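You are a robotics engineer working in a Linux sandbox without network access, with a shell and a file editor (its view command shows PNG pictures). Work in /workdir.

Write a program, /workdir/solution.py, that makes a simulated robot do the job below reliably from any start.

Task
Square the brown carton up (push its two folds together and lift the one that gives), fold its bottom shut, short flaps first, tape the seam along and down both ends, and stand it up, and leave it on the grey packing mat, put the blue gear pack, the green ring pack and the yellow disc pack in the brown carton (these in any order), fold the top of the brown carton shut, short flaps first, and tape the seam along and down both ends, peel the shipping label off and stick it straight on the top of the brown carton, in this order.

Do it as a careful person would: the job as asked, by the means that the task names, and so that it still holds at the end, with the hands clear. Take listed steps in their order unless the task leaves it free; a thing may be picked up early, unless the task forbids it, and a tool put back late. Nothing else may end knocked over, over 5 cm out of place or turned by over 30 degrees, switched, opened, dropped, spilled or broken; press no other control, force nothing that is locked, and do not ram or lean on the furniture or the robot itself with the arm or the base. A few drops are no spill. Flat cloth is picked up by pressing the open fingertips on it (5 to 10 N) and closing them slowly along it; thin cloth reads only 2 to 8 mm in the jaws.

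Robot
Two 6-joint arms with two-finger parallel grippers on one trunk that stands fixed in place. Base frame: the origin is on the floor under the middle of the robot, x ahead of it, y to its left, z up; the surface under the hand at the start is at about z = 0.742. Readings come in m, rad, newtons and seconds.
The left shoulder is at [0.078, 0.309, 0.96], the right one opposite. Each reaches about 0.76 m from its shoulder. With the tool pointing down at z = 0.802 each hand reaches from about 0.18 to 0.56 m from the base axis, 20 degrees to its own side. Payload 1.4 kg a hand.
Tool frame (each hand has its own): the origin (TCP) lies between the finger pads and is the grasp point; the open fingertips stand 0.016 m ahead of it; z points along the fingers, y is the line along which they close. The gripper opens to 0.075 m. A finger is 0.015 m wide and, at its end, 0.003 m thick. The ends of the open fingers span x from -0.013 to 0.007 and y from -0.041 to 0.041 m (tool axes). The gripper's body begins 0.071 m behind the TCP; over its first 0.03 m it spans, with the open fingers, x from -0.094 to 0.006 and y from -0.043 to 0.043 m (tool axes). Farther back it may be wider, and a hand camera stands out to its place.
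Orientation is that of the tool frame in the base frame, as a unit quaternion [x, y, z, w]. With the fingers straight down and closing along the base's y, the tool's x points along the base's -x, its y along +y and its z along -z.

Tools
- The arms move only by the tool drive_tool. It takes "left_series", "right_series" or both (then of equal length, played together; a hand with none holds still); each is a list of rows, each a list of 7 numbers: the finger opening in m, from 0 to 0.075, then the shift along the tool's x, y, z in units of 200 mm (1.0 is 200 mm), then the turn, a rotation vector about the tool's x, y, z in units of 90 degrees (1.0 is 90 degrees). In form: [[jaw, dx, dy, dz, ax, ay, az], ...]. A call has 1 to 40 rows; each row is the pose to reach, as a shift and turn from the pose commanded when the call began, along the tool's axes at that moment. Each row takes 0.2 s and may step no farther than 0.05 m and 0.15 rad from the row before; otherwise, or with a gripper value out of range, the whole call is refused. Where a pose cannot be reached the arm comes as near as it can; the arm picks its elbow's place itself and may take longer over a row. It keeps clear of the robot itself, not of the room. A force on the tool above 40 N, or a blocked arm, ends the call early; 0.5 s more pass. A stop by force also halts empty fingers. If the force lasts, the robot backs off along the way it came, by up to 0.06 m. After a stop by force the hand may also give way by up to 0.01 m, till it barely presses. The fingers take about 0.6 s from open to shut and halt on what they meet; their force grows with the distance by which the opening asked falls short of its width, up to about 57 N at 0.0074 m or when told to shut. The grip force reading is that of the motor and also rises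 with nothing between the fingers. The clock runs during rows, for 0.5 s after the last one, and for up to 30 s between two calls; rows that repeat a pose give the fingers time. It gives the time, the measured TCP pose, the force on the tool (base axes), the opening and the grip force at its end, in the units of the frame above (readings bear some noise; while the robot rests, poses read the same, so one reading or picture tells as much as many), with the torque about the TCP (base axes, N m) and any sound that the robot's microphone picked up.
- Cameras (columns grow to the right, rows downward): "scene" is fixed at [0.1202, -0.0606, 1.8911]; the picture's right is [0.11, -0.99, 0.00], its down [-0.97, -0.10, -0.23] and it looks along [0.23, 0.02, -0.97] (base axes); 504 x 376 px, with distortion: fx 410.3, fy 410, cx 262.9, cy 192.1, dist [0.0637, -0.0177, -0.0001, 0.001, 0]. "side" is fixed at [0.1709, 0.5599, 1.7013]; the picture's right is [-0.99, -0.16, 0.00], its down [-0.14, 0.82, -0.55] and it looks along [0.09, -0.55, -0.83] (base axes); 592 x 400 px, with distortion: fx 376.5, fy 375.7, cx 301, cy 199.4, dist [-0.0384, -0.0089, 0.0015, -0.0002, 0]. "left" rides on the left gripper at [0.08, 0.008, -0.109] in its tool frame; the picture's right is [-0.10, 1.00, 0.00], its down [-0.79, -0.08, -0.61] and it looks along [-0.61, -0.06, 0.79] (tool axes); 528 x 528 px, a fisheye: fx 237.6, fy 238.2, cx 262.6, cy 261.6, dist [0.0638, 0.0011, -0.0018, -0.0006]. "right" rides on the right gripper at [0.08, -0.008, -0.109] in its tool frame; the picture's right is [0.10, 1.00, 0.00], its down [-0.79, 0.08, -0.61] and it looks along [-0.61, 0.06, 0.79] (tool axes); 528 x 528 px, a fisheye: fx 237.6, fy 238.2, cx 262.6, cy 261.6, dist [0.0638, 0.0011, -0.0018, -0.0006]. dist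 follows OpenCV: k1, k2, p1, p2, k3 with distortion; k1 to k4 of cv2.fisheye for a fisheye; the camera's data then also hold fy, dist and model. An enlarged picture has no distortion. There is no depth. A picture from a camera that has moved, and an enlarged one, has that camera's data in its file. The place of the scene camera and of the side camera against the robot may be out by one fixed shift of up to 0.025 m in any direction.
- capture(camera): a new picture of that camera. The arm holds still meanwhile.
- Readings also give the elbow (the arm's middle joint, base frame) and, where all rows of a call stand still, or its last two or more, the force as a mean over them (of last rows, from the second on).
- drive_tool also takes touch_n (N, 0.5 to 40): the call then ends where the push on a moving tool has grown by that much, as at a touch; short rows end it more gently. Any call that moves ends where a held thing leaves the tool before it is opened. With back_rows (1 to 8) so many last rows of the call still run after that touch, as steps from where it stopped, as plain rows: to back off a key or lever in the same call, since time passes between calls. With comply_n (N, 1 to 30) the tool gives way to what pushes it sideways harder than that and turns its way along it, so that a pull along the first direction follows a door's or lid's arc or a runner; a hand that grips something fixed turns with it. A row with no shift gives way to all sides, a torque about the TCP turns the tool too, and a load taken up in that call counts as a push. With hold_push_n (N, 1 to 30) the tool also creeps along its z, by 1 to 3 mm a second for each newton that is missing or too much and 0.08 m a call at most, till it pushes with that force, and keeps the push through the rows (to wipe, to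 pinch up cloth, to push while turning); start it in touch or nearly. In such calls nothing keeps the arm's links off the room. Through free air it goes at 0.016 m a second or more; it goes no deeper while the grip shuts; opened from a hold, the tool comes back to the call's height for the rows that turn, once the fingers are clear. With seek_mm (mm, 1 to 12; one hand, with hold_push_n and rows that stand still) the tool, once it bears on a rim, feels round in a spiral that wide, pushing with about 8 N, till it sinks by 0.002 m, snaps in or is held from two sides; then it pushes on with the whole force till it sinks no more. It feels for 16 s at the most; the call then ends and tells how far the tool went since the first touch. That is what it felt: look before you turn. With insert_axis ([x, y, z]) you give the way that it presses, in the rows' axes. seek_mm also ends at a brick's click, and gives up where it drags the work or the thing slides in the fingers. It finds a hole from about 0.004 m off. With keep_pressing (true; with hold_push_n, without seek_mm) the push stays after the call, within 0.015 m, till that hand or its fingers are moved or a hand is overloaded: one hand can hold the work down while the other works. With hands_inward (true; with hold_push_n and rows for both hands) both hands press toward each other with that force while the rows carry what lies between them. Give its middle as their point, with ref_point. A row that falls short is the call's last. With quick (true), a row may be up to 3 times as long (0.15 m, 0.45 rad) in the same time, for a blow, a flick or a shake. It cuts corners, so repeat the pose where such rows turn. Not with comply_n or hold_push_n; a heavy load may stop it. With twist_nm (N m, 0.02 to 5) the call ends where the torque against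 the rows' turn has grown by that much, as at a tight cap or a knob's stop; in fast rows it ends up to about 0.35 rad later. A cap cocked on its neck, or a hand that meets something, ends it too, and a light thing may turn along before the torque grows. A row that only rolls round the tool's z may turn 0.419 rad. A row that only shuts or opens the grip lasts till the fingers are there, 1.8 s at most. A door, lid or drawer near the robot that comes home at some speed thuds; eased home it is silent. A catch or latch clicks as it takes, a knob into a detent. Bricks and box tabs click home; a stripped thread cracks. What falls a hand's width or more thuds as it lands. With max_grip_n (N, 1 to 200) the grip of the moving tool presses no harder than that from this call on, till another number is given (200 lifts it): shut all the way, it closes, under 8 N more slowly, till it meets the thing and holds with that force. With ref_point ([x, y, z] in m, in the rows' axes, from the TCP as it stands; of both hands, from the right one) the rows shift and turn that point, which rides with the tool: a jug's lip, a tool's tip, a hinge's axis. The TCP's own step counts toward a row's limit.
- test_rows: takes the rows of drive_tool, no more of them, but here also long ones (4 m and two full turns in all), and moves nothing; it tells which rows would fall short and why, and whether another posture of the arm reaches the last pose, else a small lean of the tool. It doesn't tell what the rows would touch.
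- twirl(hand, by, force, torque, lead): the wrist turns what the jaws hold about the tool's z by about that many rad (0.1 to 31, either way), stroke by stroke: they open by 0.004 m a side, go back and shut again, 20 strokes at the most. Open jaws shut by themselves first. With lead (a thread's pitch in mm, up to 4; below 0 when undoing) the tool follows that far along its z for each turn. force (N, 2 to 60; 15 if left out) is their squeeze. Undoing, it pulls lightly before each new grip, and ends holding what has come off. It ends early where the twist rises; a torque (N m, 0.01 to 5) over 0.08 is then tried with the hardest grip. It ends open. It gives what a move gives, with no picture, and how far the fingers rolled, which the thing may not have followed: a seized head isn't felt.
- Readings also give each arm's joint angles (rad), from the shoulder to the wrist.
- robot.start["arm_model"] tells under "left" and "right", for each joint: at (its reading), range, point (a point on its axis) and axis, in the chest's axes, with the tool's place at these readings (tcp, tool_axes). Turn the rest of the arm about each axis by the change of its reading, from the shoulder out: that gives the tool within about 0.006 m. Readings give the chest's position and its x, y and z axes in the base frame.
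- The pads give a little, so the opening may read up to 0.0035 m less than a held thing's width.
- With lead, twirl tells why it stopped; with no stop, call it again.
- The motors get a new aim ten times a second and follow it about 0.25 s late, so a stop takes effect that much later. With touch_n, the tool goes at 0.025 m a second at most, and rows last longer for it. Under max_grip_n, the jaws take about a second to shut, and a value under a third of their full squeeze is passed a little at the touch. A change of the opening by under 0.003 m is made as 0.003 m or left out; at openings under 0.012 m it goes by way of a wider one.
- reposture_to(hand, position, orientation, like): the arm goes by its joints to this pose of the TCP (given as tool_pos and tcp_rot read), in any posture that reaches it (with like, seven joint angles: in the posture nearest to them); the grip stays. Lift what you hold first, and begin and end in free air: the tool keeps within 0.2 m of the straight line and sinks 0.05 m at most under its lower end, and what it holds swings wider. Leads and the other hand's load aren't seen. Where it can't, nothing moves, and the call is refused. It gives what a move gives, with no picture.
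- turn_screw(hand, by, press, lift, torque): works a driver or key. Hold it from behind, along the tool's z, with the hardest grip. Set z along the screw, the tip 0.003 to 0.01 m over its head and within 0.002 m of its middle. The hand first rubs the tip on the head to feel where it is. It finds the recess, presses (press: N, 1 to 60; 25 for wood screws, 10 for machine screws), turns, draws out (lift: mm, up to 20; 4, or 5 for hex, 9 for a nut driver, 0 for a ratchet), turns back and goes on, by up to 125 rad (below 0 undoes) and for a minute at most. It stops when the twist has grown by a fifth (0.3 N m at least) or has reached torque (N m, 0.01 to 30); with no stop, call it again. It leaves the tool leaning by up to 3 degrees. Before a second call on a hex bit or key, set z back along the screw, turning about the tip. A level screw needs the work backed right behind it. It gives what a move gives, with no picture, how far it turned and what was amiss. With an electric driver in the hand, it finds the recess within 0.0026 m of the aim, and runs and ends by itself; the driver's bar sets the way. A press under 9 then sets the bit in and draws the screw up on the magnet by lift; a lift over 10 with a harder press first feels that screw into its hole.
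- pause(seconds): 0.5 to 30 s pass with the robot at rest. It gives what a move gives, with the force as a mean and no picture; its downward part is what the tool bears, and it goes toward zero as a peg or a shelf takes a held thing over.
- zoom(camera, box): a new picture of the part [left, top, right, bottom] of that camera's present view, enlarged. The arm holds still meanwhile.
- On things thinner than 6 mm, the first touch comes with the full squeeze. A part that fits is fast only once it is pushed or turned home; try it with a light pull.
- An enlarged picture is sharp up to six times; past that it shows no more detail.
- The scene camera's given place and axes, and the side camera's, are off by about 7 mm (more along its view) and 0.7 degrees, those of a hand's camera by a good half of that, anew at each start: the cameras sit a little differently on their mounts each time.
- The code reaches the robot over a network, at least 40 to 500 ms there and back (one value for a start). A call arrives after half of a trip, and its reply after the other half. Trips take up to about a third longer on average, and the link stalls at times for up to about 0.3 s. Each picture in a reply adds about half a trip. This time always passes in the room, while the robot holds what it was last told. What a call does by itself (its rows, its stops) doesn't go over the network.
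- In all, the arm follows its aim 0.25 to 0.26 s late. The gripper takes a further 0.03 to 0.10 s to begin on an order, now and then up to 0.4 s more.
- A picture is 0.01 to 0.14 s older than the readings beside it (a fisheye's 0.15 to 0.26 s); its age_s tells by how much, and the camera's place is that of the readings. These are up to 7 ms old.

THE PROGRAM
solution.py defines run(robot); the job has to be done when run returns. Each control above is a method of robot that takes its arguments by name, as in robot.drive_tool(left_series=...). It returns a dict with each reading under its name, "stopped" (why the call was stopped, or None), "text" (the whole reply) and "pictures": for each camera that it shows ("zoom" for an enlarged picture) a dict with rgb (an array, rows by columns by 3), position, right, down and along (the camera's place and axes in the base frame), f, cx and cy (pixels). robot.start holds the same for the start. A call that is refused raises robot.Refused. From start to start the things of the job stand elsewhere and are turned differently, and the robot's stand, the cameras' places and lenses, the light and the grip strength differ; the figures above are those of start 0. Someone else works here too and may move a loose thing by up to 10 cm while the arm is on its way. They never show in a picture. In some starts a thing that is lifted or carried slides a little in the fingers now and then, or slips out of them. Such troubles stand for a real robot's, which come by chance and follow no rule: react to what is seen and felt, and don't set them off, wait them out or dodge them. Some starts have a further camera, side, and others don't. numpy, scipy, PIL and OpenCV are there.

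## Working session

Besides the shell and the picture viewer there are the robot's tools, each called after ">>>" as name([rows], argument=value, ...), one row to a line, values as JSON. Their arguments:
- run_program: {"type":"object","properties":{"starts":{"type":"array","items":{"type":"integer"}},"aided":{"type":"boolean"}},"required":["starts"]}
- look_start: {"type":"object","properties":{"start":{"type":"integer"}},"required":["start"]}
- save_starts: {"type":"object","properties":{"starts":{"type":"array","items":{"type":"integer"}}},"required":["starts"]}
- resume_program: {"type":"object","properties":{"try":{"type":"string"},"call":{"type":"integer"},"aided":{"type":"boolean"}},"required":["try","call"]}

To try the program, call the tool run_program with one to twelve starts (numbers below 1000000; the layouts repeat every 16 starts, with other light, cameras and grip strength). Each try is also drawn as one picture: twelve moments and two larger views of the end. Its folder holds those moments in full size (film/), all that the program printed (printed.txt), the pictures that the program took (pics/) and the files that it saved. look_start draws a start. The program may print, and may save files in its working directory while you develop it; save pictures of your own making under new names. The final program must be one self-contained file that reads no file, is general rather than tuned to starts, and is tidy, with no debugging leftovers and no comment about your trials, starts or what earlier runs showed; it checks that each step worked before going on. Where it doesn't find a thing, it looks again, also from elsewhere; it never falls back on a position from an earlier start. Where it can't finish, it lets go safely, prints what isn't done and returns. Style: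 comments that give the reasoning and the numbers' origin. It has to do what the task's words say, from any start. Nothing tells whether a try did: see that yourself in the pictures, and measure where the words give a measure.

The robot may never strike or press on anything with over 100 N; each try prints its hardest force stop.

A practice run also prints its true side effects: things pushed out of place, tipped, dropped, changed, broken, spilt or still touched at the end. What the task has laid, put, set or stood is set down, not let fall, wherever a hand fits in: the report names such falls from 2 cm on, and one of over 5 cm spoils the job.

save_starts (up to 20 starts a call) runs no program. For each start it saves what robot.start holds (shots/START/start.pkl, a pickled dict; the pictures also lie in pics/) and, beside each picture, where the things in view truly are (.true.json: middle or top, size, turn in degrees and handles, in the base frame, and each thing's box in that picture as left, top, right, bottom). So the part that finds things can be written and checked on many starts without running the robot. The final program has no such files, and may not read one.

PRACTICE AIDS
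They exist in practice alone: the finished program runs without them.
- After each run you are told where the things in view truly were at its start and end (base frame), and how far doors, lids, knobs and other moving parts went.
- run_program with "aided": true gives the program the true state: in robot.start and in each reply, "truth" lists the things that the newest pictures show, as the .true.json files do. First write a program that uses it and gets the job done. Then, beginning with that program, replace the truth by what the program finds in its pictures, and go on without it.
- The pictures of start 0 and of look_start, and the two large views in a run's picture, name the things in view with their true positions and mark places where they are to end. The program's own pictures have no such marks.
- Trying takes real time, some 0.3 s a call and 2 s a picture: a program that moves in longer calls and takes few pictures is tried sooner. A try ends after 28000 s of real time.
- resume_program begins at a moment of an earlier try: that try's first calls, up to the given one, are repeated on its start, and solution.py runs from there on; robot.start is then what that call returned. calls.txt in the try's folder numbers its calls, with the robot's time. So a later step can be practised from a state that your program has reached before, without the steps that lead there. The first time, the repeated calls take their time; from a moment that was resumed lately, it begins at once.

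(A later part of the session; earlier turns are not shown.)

```bash
cd /workdir && wc -l prog/*.py && cat prog/p9_job.py
```

```text
   143 prog/p0_geometry.py
   312 prog/p1_arm.py
   220 prog/p2_drive.py
   377 prog/p3_vision.py
   471 prog/p4_things.py
   251 prog/p5_carton.py
   224 prog/p6_flaps.py
   310 prog/p7_tape.py
   255 prog/p8_fill.py
   347 prog/p9_job.py
   154 prog/pz_dev.py
  3064 total


# ---------------------------------------------------------------------------------------------------------
# The job
# ---------------------------------------------------------------------------------------------------------
# A fit or a search that finds nothing to work with fails with one of the latter two.
TROUBLES = Mishap, ValueError, IndexError


def back_off(rig):
    """After a mishap: ends both hands' pushes at once, takes note of a load that has slipped out, and draws clear."""
    for arm in rig.arms:
        if not arm.in_step:
            rig.regain_step(arm)
    with contextlib.suppress(Mishap):
        rig.move({arm: arm.pose for arm in rig.arms}, dict.fromkeys(rig.arms, 0 * Z), least=2, rest=3)
    for arm in rig.arms:
        if arm.held and arm.gap < 0.01:
            thing, arm.held, fell = arm.held, None, arm.pose @ arm.load
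            thing.pose, thing.share = flat_pose(*place(fell)[:2], heading(fell[:3, 0]), thing.rest_z), 0
            rig.things.append(thing)
        with contextlib.suppress(Mishap):
            if not arm.held and arm.gap > 0.001:
                rig.set_jaw(arm, max(arm.gap, 0.025))
            if np.delete(arm.body(), np.s_[HAND_SPHERES:ARM_SPHERES], 0)[:, 2].min() < 1:
                away = hovering(arm.aim @ pose(-0.02 * Z * (not arm.held)), 0.02)
                way = [T for T in (away, hovering(away, 0.04)) if arm.joints(T)[1] > 0.05]
                # Where the hand can't go straight up, the shoulder alone lifts it.
                rig.move({arm: way or arm.tool(arm.joints(arm.aim)[0] + (0, -0.12, 0, 0, 0, 0))}, step=0.012)
    for arm in rig.arms:
        if not arm.held:
            with contextlib.suppress(Mishap):
                rig.park(arm)


class Job:
    """Each step looks, and tells that its goal is reached or else acts once."""

    def __init__(self, robot):
        self.rig = Rig(robot)
        self.carton, self.gun, self.feeder = Carton(), new_gun(), new_feeder()
        self.packs = [new_pack(colour) for colour in ("green", "blue", "yellow")]
        self.packed = {}        # the poses of the packs that are in the carton, in the frame of its foot
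        self.views, self.flat_goals, self.gun_home, self.gun_stand = [], {}, None, None
        self.doubt = None       # about the carton, since it was last seen
        self.fussy = False      # about the carton's place: so it is after a mishap, till the carton has been moved
        self.count = 0          # of the steps that are done
        self.tries = 0          # of an act that the present step doesn't repeat without end

    def steps(self):
        """What is to be done, how, and in how many rounds at most."""
        def closing(end):
            return [(f"fold the {flap} {end} flap", functools.partial(self.fold, flap), 9)
                    for flap in ("left", "right", "back", "front")] + [(f"tape the {end}", self.tape, 16)]

        return [("find the things", self.survey, 6), ("make room", self.make_room, 8),
                ("slide the flat carton into reach", self.slide, 9), ("square the carton up", self.square, 8),
                ("stand it on its top", self.stand, 5), *closing("bottom"),
                ("lay the gun aside", self.lay_gun_aside, 6), ("stand the carton up", self.turn_over, 9),
                *((f"put the {pack.name} in", functools.partial(self.stow, pack), 16) for pack in self.packs),
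                *closing("top"), ("stick the label on", self.label, 5), ("leave the carton on the mat", self.leave, 2),
                ("put the gun back", self.return_gun, 10)]

    def look(self):
        if self.doubt is not None:
            see_carton(self.rig, self.carton, **self.doubt)
        self.doubt = None
        for pack, at in self.packed.items():
            pack.pose = self.carton.foot @ at

    def room(self, space, ample):
        """The gap between a box and the feeder with its label, as far as it matters."""
        part, local = self.feeder.edges[:2]
        points = carry(self.feeder.pose, place(self.feeder.local[part]) + local)
        return min(box_gaps(np.c_[points, 0 * part], space).min(), ample)

    def goal(self, posture):
        """Where the carton is to stand: on the mat, where both hands reach it and the leaflet, the gun and the label leave
        room. Bottom up it may stand partly beside the mat."""
        x, y, _ = place(self.rig.mat)
        if posture == "bottom up":
            x, y = max(0.44, x - 0.14), min(-0.165, y + 0.14)
        else:
            x, y = np.clip(0.44, x - 0.075, x + 0.075), np.clip(-0.165, y - 0.09, y + 0.09)
        return max(flat_pose(x, y - np.arange(8) * 0.01, -85.5, MAT_Z), key=lambda foot: 0.15 * foot[1, 3] + self.room(
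            (foot, vec(LENGTH / 2 + THICK, WIDTH / 2 + THICK, 0.18)), 0.025))

    def squaring_room(self, foot):
        """When the flat carton is squared up, its left wall leans out by 45 degrees."""
        wall = foot @ pose(-X * (WIDTH + LENGTH) / 2, turn(Y, -45))
        return self.room((wall @ pose((0.05, 0, WIDTH / 2)), vec(0.05, LONG_CREASE + FLAP, WIDTH / 2)), 0.014)

    def flat_goal(self, enough):
        """The pose for squaring up that leaves the label most room, of those at which both hands have enough."""
        x, y, _ = place(self.rig.mat)
        x, y = np.clip(0.49, x - 0.06, x + 0.05), np.clip(-0.12, y + 0.06, y + 0.09)
        changes = np.array(list(itertools.product((0, -0.012, 0.015), -0.012 * np.arange(6), (0, 7, 14))))
        feet = flat_pose(*(changes + (x, y, -96)).T, MAT_Z) @ pose(X * WIDTH / 2)
        feet = shifted(feet, -np.outer(np.maximum(toward_leaflet(self.rig, self.carton, feet), 0), X))
        merits = [self.squaring_room(foot) - 0.15 * norm(change * (1, 1, 0.003)) for foot, change in zip(feet, changes)]

        def tried(foot):
            carton = self.carton.posed(shear=2)
            carton.lay(*place(foot)[:2], heading(foot[:3, 0]), False)
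            plan_squaring(self.rig, carton, enough)
            return foot

        return first_of(tried, [*feet[np.argsort(merits)[::-1]], feet[0]])

    def off(self, goal, shift, yaw):
        return (np.abs(place(goal) - place(self.carton.foot))[:2] > shift).any() or abs(
            wrap(self.carton.yaw - heading(goal[:3, 0]))) > yaw

    def overhang(self):
        """How far the carton's walls stand out over the mat's edge."""
        return (np.abs(carry(inverse(self.rig.mat), self.carton.corners()[:32])) - MAT_HALF)[:, :2].max()

    def survey(self):
        rig, things = self.rig, [self.carton, self.gun, self.feeder, *self.packs]
        if not self.views:
            self.views = get_bearings(rig)
        missing = [thing for thing in things if thing.share < 0.42 and find_anywhere(thing, self.views, rig.mat) < 0.42]
        note('   found', *(t.name + ' %.2f' % t.share for t in things))  #dev
        if missing:
            for arm in rig.arms:
                around = carry(rig.mat, MAT_POINTS[::4] - 0.25 * MIRROR[arm.name] * Y)
                self.views.append(look_from(rig, arm, around, (0.3, 0.55), avoid=self.views))
            return False
        face_flat_right(self.carton, nearest_views(self.views, place(self.carton.pose), 6))
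        report(rig, self.carton, [], (self.carton.pose, 0))  #dev
        rig.things, self.views, self.gun_home = things, [], self.gun.pose
        del rig.boxes["unseen"]
        return True

    def see_pack(self, pack):
        first_of(lambda arm: see(self.rig, pack, [arm], 0.015, 8), self.rig.arms[::1 if pack.pose[1, 3] > 0.13 else -1])

    def make_room(self):
        """Moves a pack that the standing carton would come too near to, for its own sake or for the hand's."""
        rig, ends = self.rig, [self.goal(posture) for posture in ("bottom up", "upright")]
        space = blend(*ends, 0.5), vec(LENGTH / 2 + 0.005, WIDTH / 2 + 0.005 + norm(place(ends[0]) - place(ends[1])) / 2, 0.18)
        for pack in self.packs:
            gap = box_gaps(carry_spheres(pack.pose, pack.spheres), space).min()
            rig.boxes["carton's space"] = space
            hindered = gap < 0.025 or gap < 0.06 and upright_grips(rig, pack, alike(pack, np.arange(4) / 4)).max() < 0.5
            spots, handy = free_spots(rig, pack) if hindered else (None, None)
            del rig.boxes["carton's space"]
            if hindered:
                self.see_pack(pack)
                return bring_pack(rig, pack, handy if len(handy) else spots)
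        return True

    def slide(self):
        self.look()
        if self.fussy not in self.flat_goals:
            self.flat_goals[self.fussy] = self.flat_goal(0.4 if self.fussy else 0.2)
        goal = self.flat_goals[self.fussy]
        roomy = self.squaring_room(self.carton.foot) > self.squaring_room(goal) - 0.009
        if self.tries == 2 or roomy and not self.off(goal, *((0.008, 3) if self.fussy else ((0.015, 0.02), 6))):
            self.tries = 0
            return True
        self.tries += not self.off(goal, (0.015, 0.02), 6)      # a slide comes out within some 6 mm
        self.doubt = dict(shift=0.02, yaw=8, shear=0.5)
        slide_flat(self.rig, self.carton, goal)

    def square(self):
        self.look()
        shear = self.carton.angle("shear")
        if shear > 75:
            return True
        if shear < 15 and self.fussy and not self.slide():
            return False
        self.doubt = dict(shear=10, others=[copy.copy(self.carton)])
        square_up(self.rig, self.carton)

    def stand(self):
        self.look()
        if self.carton.standing:
            return True
        self.doubt = dict(shift=0.015, others=[copy.copy(self.carton)])
        stand_up(self.rig, self.carton, self.goal("bottom up"))

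    def in_place(self):
        """Draws the carton back by a long flap if the work has shifted it, unless tape holds that flap down."""
        self.look()
        carton, upright = self.carton, self.carton.form[5] > 45
        goal = self.goal("upright" if upright else "bottom up")
        astray = self.off(goal, *((0.01, 3) if self.fussy else (0.025, 8))) or upright and self.overhang() > 0.015
        if astray and carton.angle("front") < 60:
            self.doubt, self.fussy = dict(shift=0.015), False
            drag_carton(self.rig, carton, goal, sum(pack.mass for pack in self.packed))
        return self.doubt is None

    def fold(self, flap):
        self.look()
        # The packs keep a short flap from going down as far as in the empty carton.
        if self.carton.angle(flap) > (36 if flap in ("front", "back") else 72 if self.packed else 85):
            return True
        if self.in_place():
            self.doubt = dict(shift=0.015, yaw=6, scan=[flap])
            if flap in ("front", "back"):
                fold_long_flap(self.rig, self.carton, flap)
            elif flap == "left" and not self.packed and abs(self.carton.angle("shear") - 90) > 2.5 and not self.tries:
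                self.tries = 1
                true_up(self.rig, self.carton)
            else:
                self.tries = 0
                fold_short_flap(self.rig, self.carton, flap, not self.packed)

    def tape(self):
        rig, gun = self.rig, self.gun
        self.look()
        if self.tries and (tape_lies(rig, self.carton) or self.tries == 3 and self.carton.angle("front") > 75):
            return True
        for flap in ("back", "front"):      # the fingers that hold the flaps shut have to land outside their edges
            if self.carton.angle(flap) < 33:
                return self.fold(flap)
        if not self.in_place():
            return False
        rig.park(rig.left)
        see_gun(rig, gun)
        if not can_take_gun(rig, gun):
            return move_gun(rig, gun, self.gun_home, False)
        self.gun_stand = gun.pose if self.gun_stand is None else self.gun_stand
        pick_up(rig, rig.right, gun, gun.pose @ WORKING_GRIP, HANDLE_OPENING, HANDLE_WIDTH)
        rig.right.source = self.gun_stand, HANDLE_OPENING
        taping = Taping(rig, self.carton, not self.packed)
        self.doubt = dict(shift=0.015, yaw=6, scan=["front", "back"])
        taping.begin()
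        taping.finish()
        self.tries += 1
        taping.part()

    def lay_gun_aside(self):
        """The gun has been put back by now. If it slipped on the way, it may lie where the carton is to swing."""
        rig, gun = self.rig, self.gun
        if gun.share == 0:
            see_gun(rig, gun)
        if box_gaps(carry_spheres(gun.pose, gun.spheres), (self.carton.foot, vec(0.17, 0.2, 0.2))).min() > 0:
            return True
        move_gun(rig, gun, self.gun_home, False)

    def return_gun(self):
        see_gun(self.rig, self.gun)
        miss = twist_between(self.gun.pose, self.gun_home)
        if norm(miss[:2]) < 0.02 and norm(miss[3:]) < math.radians(12):
            return True
        move_gun(self.rig, self.gun, self.gun_home, True)

    def turn_over(self):
        self.look()
        carton = self.carton
        if carton.standing and carton.form[5] > 45:
            return True
        self.doubt = dict(shift=0.015, yaw=6, others=carton.tumbled())
        if carton.pose[0, 2] < -0.6:        # its open end faces the robot
            stand_up(self.rig, carton, self.goal("upright"))
        else:
            roll_over(self.rig, carton, self.goal("bottom up"))

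    def fetch(self, pack):
        """Brings a pack to where the right hand can take it upright. If there's no room, the nearest other one gives way."""
        spots = free_spots(self.rig, pack)[1]
        if not len(spots):
            pack = min((other for other in self.packs if other is not pack and other not in self.packed),
                       key=lambda other: norm(place(other.pose) - ARM_BASE["right"]))
            self.see_pack(pack)
            spots = free_spots(self.rig, pack)[0]
            spots = spots[norm(place(spots) - place(pack.pose)) > 0.12]
        bring_pack(self.rig, pack, spots)

    def stow(self, pack):
        rig, carton, (first, second, _) = self.rig, self.carton, self.packs
        if not self.in_place():
            return False
        if pack.share == 0 and inside(carton, pack) is not None:    # it has slipped out over the carton
            look_inside(rig, carton, pack)
            if pack.share < 0.3:
                self.see_pack(pack)
        at = inside(carton, pack)
        if at is not None:
            self.packed[pack] = inverse(carton.foot) @ pack.pose
            if pack is not first or abs(at[1]) > WIDTH / 2 - pack.halves[0, 1] - 0.007:
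                return True
            del self.packed[pack]
            push_aside(rig, carton, pack, np.sign(at[1]))
        else:
            self.see_pack(pack)
            likes = alike(pack, np.arange(4) / 4)
            free = upright_grips(rig, pack, likes)
            if free.max() < 0.4:
                return self.fetch(pack)
            rig.park(rig.left)
            take_pack(rig, rig.right, pack, likes[free.argmax()], pack_grip(pack))
            across = 0.008 if pack is first else -0.008 * np.sign(inside(carton, first)[1])
            lower_pack(rig, carton, across, FLOOR + 2 * second.halves[0, 2] * (pack not in (first, second)))
        look_inside(rig, carton, pack)

    def label(self):
        rig = self.rig
        self.look()
        if label_shows(rig, self.carton):
            return True
        see(rig, self.feeder, [rig.left])
        labelling = first_of(lambda arm: Labelling(rig, arm, self.feeder, self.carton), rig.arms)
        labelling.peel()
        mark(self, 'peeled')  #dev
        self.doubt = {}
        labelling.stick()
        labelling.smooth()

    def leave(self):
        self.look()
        return self.overhang() < 0.04

    def empty_hands(self):
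        for arm in self.rig.arms:
            if arm.held:
                put_back(self.rig, arm)

    def achieve(self, what, step, rounds):
        for _ in range(rounds):
            try:
                self.empty_hands()
                if step():
                    return True
            except TROUBLES as trouble:
                print(f"Trouble with the step '{what}': {trouble}.")
                if not isinstance(trouble, Mishap): print('END', __import__('traceback').format_exc()[-500:])  #dev
                self.fussy = True
                back_off(self.rig)
        return False

    def work(self):
        steps = self.steps()
        while self.count < len(steps) and self.achieve(*steps[self.count]):
            self.count, self.tries, self.fussy = self.count + 1, 0, False
            mark(self, steps[self.count - 1][0])  #dev
            if self.count == STOP[0]: return  #dev
        undone = [what for what, _, _ in steps[self.count:]]
        if not self.achieve("draw the hands clear", lambda: [self.rig.park(arm) for arm in self.rig.arms], 3):
            undone.append("draw the hands clear")
        print("Not done: " + "; ".join(undone) if undone else "The job is done.")


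def run(robot):
    Job(robot).work()
```

```bash
cd /workdir && cat prog/p5_carton.py
```

```text
# ---------------------------------------------------------------------------------------------------------
# Handling the carton
# ---------------------------------------------------------------------------------------------------------
def see_carton(rig, carton, shift=0.008, yaw=4, shear=3, scan=(), others=()):
    views = see(rig, carton, rig.arms, shift, yaw, np.r_[shear, np.full(8, 2)], scan, others)
    if carton.standing and carton.pose[1, 0] > 0:       # the front is the long wall that faces the robot
        vars(carton).update(vars(carton.half_turned()))
    return views


def check_carton(rig, arm, carton):
    """A last look from where the hand waits, since someone may have moved the carton meanwhile. From so near, little
    of it may show, so it counts as moved only if it fits clearly better elsewhere."""
    views, here, there, loose = [take_view(rig, arm)], copy.copy(carton), copy.copy(carton), np.full(9, 2)
    here.fit(views, np.r_[on_table(0.002, 1), loose], reaches=(8, 5, 3))
    merit = here.merit(views)
    checked(rig, carton, here, views, merit)  #dev
    if merit < 0.45:
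        there.fit(views, np.r_[on_table(0.05, 10), loose], (1000, 400, 400, 400), (12, 8, 5, 3))
        note('      elsewhere %.2f' % there.merit(views), fmt(place(there.pose) - place(carton.pose)))  #dev
        if there.merit(views) > merit + 0.25 and norm(place(there.pose) - place(carton.pose)) > 0.015:
            raise Mishap("the carton is no longer where it was")


def pinch(rig, arm, way):
    """Closes on a flap at the second pose of the way, from where the hand waits at the first."""
    arm.point, opening = 0 * Z, arm.jaw
    rig.move({arm: way[1]}, step=0.012, rest=1)
    rig.set_jaw(arm, 0, max_grip_n=200)
    if not 0.0005 < arm.gap < 0.007:        # the card reads about 0.003
        rig.set_jaw(arm, opening)
        rig.move({arm: way[0]})
        raise Mishap("the flap wasn't caught")


def toward_leaflet(rig, carton, feet):
    """By how much the carton, in these poses, comes too near the leaflet's foot. That lies 0.19 m behind the mat's
    middle and to the right of it."""
    corners = carry(inverse(rig.mat) @ feet @ inverse(carton.foot), carton.corners())
    return np.where(corners[..., 1] < 0.05, corners[..., 0] - 0.18, 0).max(1)


def slide_flat(rig, carton, goal):
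    """Takes the flat carton between two fingertips, by its folds or its flaps' edges, and slides it toward the
    goal, turning it by 40 degrees at most. Pressed on from above, it would stick to the mat."""
    by = np.clip(wrap(heading(goal[:3, 0]) - carton.yaw), -40, 40)
    flanks = np.array([(x, y, -1) for x in (0, -1) for y in (-0.47, 0.47)]).T      # the shut fingers' edges

    def grip(arm, feet, quarters, offset, choosy):
        rightward, forward = (turn(Z, -90 * quarters) @ v for v in (X, Y))
        inward = -MIRROR[arm.name] * rightward
        spot = offset * forward - inward * (LONG_CREASE + FLAP if quarters % 2 else (LENGTH + WIDTH) / 2)
        low = spot[0] < -0.1        # the right part of the flat stands 5 mm off the mat
        spot[2] = 0 if low else 0.0055
        track = np.vstack([carry(feet[0], spot - 0.016 * inward + [0.035 * Z, 0 * Z]), carry(feet, spot)])
        normals, ahead = axes(feet) @ inward, track[-1] - track[2]

        def make(azimuth, tilt, roll):
            R = attitude(heading(track[4] - ARM_BASE[arm.name]) + azimuth, tilt, roll)
            points = leading(R, normals[2])
            rise = rise_of(R, points)
            # The tip has to meet the low edge with its very end, or with a flank that doesn't hang over it.
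            good = ((normals[::4] @ R @ flanks / (R @ flanks)[:, 2:]).max((1, 2)) < 0.3) & (rise < 0.0045 - 0.0025 * low)
            # A finger that is pushed along point first digs in where it touches the mat.
            firm = gripping(R, normals[0]) & gripping(R, normals[-1]) & (R[..., 2] @ ahead < 0.15 * norm(ahead) + 0.003)
            return only(good & (firm | (not choosy)), holding(track + rise[:, None, None] * Z, R[:, None], points[:, None])), points

        return *rig.plan(arm, "slide the carton", make, [(-140, 0, 140), (0, 25, 55), (-180, 180)],
                         dict.fromkeys((0, 1, 4, 6), {}), gap=0, but=["carton"], beside=FAR_AWAY), normals, 3 * normals - 1.5 * low * Z

    def plan(option):
        choosy, share, quarters, offset = option
        feet = blend(carton.foot, flat_pose(*place(goal)[:2], carton.yaw + by, MAT_Z), np.linspace(0, share, 5)[:, None])
        excess = toward_leaflet(rig, carton, feet)
        feet = shifted(feet, -np.outer(np.maximum(excess - max(excess[0], 0), 0), X))
        return {arm: grip(arm, feet, quarters, offset, choosy) for arm in rig.arms}, feet[-1]

    askew = (carton.yaw + by / 2 + 90) / 90
    sides = sorted((n for n in range(-4, 5) if abs(n - askew) < 0.7), key=lambda n: abs(n - askew))
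    grips, end = first_of(plan, list(itertools.product((True, False), (1, 0.5), sides, (0, -0.045, 0.045, -0.09, 0.09))))
    for arm, (way, arm.point, _, _) in grips.items():
        rig.travel(arm, way[0], 0)
        check_carton(rig, arm, carton)
        rig.settle(arm, way[1], step=0.012)
    rig.move({arm: shifted(way[2], 0.003 * normals[0]) for arm, (way, _, normals, _) in grips.items()},
             {arm: pushes[0] * Z for arm, (_, _, _, pushes) in grips.items()}, step=0.005)
    rig.move({arm: way[2:] for arm, (way, _, _, _) in grips.items()},
             {arm: pushes for arm, (_, _, _, pushes) in grips.items()}, step=0.01, least=3, rest=2)
    for _ in range(2):      # friction holds the soft arms back along the carton's edges
        along = np.cross(Z, grips[rig.left][2][-1])
        behind = {arm: along * (along @ (carry(way[-1], arm.point) - arm.where())) for arm, (way, _, _, _) in grips.items()}
        note('   lag', *(fmt(b) + fmt(-arm.lag()) + fmt(arm.force, 1) for arm, b in behind.items()))  #dev
        if max(map(norm, behind.values())) > 0.004:
            rig.move({arm: shifted(arm.aim, lag) for arm, lag in behind.items()}, step=0.005, rest=1)
    rig.move({arm: shifted(way[-1], np.array([0 * Z, -0.01 * normals[-1], 0.04 * Z - 0.01 * normals[-1]]))
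              for arm, (way, _, normals, _) in grips.items()}, {arm: np.zeros((3, 3)) for arm in grips}, least=2)
    carton.lay(*place(end)[:2], heading(end[:3, 0]), False)


def plan_squaring(rig, carton, enough=0):
    """The lower long flap stands 4 mm proud of the short flap above it. The left fingertip pins that ledge
    while the right hand pushes the right fold in and lifts it. The creases spring back by about 50 degrees,
    so the walls are led on to their stop at 135. Gives each hand's way and the point of it that touches."""
    left, right = rig.arms
    shear = carton.form[0]
    wall = carton.foot @ pose(-X * WIDTH / 2 * cosd(shear))     # under the middle of the front wall
    ledge = -SHORT_CREASE - FLAP
    swept = wall @ pose((-0.1, 0, 0.08)), vec(0.2, -ledge, 0.07)        # by the rising flaps

    def make_pin(along, azimuth, tilt, roll):
        # The tip slides in just over the lower flap, till it has pushed the edge of the upper one on by 3 mm.
        R = attitude(carton.yaw + azimuth, tilt, roll)
        points = leading(R, wall[:3, 1])
        spots = np.c_[along, 0 * along + ledge, 0.0045 + rise_of(R, points)]
        track = spots[:, None] + [(0, -0.018, 0.025), (0, -0.014, 0), (0, 0.003, 0)]
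        return holding(carry(wall, track), R[:, None], points[:, None]), points

    pin = rig.plan(left, "pin the carton", make_pin, [(-0.03, 0.015, 0.022), (45, 65, 85), (35, 50, 56), (-105, -90, -75)],
                   {0: {}, 1: {}, 2: {"touched": [swept]}}, enough, gap=0, but=["carton"], beside=FAR_AWAY)

    # The lower one of the open right fingers slips under the fold and follows the right wall round its crease.
    angles = np.linspace(max(shear - 10, 0), 138, 15)
    radius = WIDTH - 0.012 - 0.0002 * np.minimum(angles, 90)
    arc = np.c_[LENGTH / 2 + radius * cosd(angles), 0 * angles, 0.003 + radius * sind(angles)]
    arc = np.vstack([arc[0] + (0.03, 0, 0.025), arc[0] + X * 0.027, arc])

    def make_lift(across, azimuth, tilt, side):
        side = np.where(side > 0, 1, -1)
        lower = np.outer(side, Y) * (OPEN / 2 + 0.0015) + TIP
        R = attitude(carton.yaw + azimuth, tilt, 90 * side)
        return holding(carry(wall, across[:, None, None] * Y + arc), R[:, None], lower[:, None]), lower

    lift = rig.plan(right, "lift the fold", make_lift, [(-0.04, -0.025, 0.04), (110, 135, 160), (35, 45, 55), (-1, 1)],
                    {0: {"but": ()}, 1: {}, 2: {}, 11: {}, 16: {}}, enough, gap=OPEN, but=["carton"],
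                    beside=left.spheres(left.joints(pin[0][2])[0], 0))
    return pin, lift, wall, angles


def square_up(rig, carton):
    (left, right), shear = rig.arms, carton.angle("shear")
    (pin, left.point), (lift, right.point), wall, angles = plan_squaring(rig, carton)
    # Each of the four creases resists with some 0.2 N m more once it has yielded.
    pushes = np.interp(angles, (20, 90), (0, 5))[:, None] * np.c_[-sind(angles), 0 * angles, cosd(angles)] @ axes(wall).T
    rig.travel(right, lift[0], OPEN)
    rig.travel(left, pin[0], 0)
    for arm in right, left:
        check_carton(rig, arm, carton)
    rig.settle(left, pin[1], step=0.012)
    rig.shift(left, place(pin[2]) - place(pin[1]), step=0.004)
    rig.move({left: shifted(pin[2], -Z * 0.002)}, {left: 2 * wall[:3, 1] - 8 * Z}, least=4, rest=1)
    rig.settle(right, lift[1], step=0.012)
    rig.move({right: lift[2:6]}, {right: pushes[:4]}, step=0.005, rest=1)
    rig.move({right: lift[6:]}, {right: pushes[4:]}, step=0.008, rest=6)
    watch(rig, right, left)  #dev
    back = [k for k in range(13, -1, -1) if angles[k] > 65]
    rig.move({right: lift[2:][back]}, {right: 0 * Z}, step=0.012)
    rig.move({left: [pin[2], pin[0]], right: [right.aim, shifted(right.aim, wall[:3, 0] * 0.03)]},
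             {left: np.zeros((2, 3))}, least=2)
    carton.pose = shifted(carton.pose, wall[:3, 0] * WIDTH / 2 * (cosd(84) - cosd(shear)))
    carton.form = carton.posed(shear=84).form


def stand_up(rig, carton, goal):
    """The right hand pinches the upper long flap, carries the lying carton to the goal and swings it up onto its
    far end. The wrist can't make the whole quarter turn, so the hand begins ahead of the flap. In the air the
    carton's weight bends that flap by some 11 degrees; it lands on its front edge and is tipped upright on that."""
    arm = rig.right
    edge = vec(0, -WIDTH / 2 - THICK, -LONG_CREASE - (THICK / 2 if carton.form[5] > 45 else FLAP))
    angles, lifts = vec(0, 15, 35, 55, 70, 70, 80, 90), vec(0, 0.02, 0.035, 0.035, 0.03, 0, 0, 0)
    edges = blend(carton.foot @ pose(-Y * edge[2]), goal @ pose(Y * edge[1]), vec(0, 0.05, 0.4, 0.8, 1, 1, 1, 1)[:, None])
    poses = edges @ pose(np.outer(lifts, Z), turn(X, 90 - angles)) @ pose(-edge)
    crease = vec(WIDTH / 2 * cosd(carton.form[0]), WIDTH / 2 + THICK / 2, LONG_CREASE)
    level = carton.pose @ pose(crease, turn(X, carton.form[3]))

    def make(along, height, swing, ahead, behind, side):
        grips = pose(np.c_[along, 0 * along, height], turn(Y, swing) @ turn(Z, (side > 0) * 180) @ DOWN)
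        leads = (np.outer(ahead, (1, 0.8, 0.4, 0, 0, 0, 0, 0)) - np.outer(behind, (0, 0, 0, 0, 0, 0, 0.4, 1))
                 + (0, 3, 8, 12, 11, 8, 3, 0))
        ways = poses @ pose(crease, turn(X, -leads)) @ grips[:, None]
        first, back = pose(place(level @ grips), axes(ways[:, 0])), (FLAP + 0.026 - height)[:, None]
        return [np.concatenate([shifted(first, back * level[:3, 2])[:, None], first[:, None], ways,
                                shifted(ways[:, -1], back * (Z - 0.5 * goal[:3, 1]))[:, None]], 1)]

    way, = rig.plan(arm, "stand the carton up", make,
                    [(-0.05, 0.01, 0.07), (0.03, 0.042, 0.055), (-25, 0, 45), (15, 22, 32), (0, 2, 14), (-1, 1)],
                    {0: {}, 1: {"but": ()}, 3: {}, 6: {}, 9: {}, 10: {}}, gap=0.06, but=["carton"], beside=FAR_AWAY)
    arm.point = 0 * Z
    rig.park(rig.left)
    rig.travel(arm, way[0], 0.06)
    check_carton(rig, arm, carton)
    pinch(rig, arm, way)
    rig.move({arm: way[2:7]}, step=0.012, rest=2)
    watch(rig, arm)  #dev
    rig.move({arm: way[7:-1]}, step=0.008, rest=2)
    watch(rig, arm)  #dev
    rig.set_jaw(arm, 0.04)
    rig.move({arm: way[-1]})
    carton.lay(*place(goal)[:2], heading(goal[:3, 0]), True)


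def roll_over(rig, carton, goal):
    """Two fingertips squeeze the end walls of the half-shut carton at its centre of mass, 0.012 m toward its open
    end. They lift it and turn a quarter turn with it, its top away from the robot; their pads' friction is enough to
    take it along."""
    axle = pose(carry(carton.pose, (0.012 if carton.form[5] > 45 else -0.012) * Z), turn(Z, wrap(carton.yaw + 90, 180) - 90))
    corners = carry(inverse(axle), carton.corners())
    # The wrists can't make the whole turn; the mat tips the carton through the last 15 degrees.
    frames = blend(axle, goal, np.linspace(0, 1, 5)[:, None]) @ pose(0 * Z, turn(X, -np.linspace(0, 75, 5)))
    frames[:, 2, 3] = MAT_Z + 0.014 - (axes(frames) @ corners.T)[:, 2].min(1)
    frames = np.array([axle, *frames, frames[-1]])
    frames[-1, 2, 3] = MAT_Z - 0.004 + corners[:, 1].max()

    def grip(arm):
        inward = -MIRROR[arm.name] * X
        walls, normals = frames @ pose(-inward * (LENGTH / 2 + THICK)), axes(frames) @ inward
        first, last = (shifted(walls[k], 0.02 * Z - 0.03 * normals[k]) for k in (0, -1))
        track = np.array([first, *walls, last])

        def make(ahead, tilt, roll):
            R = turn(X, ahead) @ attitude(heading(inward), tilt, roll)
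            points = leading(R, inward)
            return only(gripping(R, inward) & (inward @ R[..., 2].T > 0.55), track @ holding(0 * Z, R, points)[:, None]), points

        checks = {k: {"touched": [(frames[np.clip(k - 1, 0, 6)], vec(LENGTH / 2 + THICK, 0.125, 0.125))]}
                  for k in (0, 1, 2, 4, 6, 7, 8)}
        return *rig.plan(arm, "roll the carton over", make, [(20, 65, 110), (33, 42, 50), (-180, 180)], checks,
                         gap=0, but=["carton"], beside=FAR_AWAY), normals

    def lead(part, squeeze, **options):
        rig.move({arm: way[1:-1][part] for arm, (way, _, _) in grips.items()},
                 {arm: squeeze * (inward[part] + 0.1 * Z) for arm, (_, _, inward) in grips.items()}, **options)
        swung(rig)  #dev
        # Without the carton between them, the soft arms close in by 0.03 m.
        return norm(rig.left.where() - rig.right.where()) > LENGTH - 0.01

    grips = {arm: grip(arm) for arm in rig.arms}
    for arm, (way, arm.point, inward) in grips.items():
        rig.travel(arm, way[0], 0)
        check_carton(rig, arm, carton)
        rig.settle(arm, shifted(way[1], -0.008 * inward[0]), 0.002, step=0.012)
    lead(0, 1, step=0.004)
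    held = (lead(0, 6, least=3, rest=1) and lead(1, 6, step=0.008) and lead(slice(2, 6), 6, least=5, rest=1)
            and lead(6, 6, step=0.006, rest=2))
    rig.move({arm: arm.aim for arm in grips}, dict.fromkeys(grips, 0 * Z), least=3)
    rig.move({arm: shifted(arm.aim, place(way[-1]) - place(way[-2])) for arm, (way, _, _) in grips.items()}, step=0.01)
    vars(carton).update(vars(carton.tumbled()[2 if carton.standing else 0]))
    carton.lay(*place(goal)[:2], heading(goal[:3, 0]), carton.standing)
    if not held:
        raise Mishap("the carton has slipped")
```

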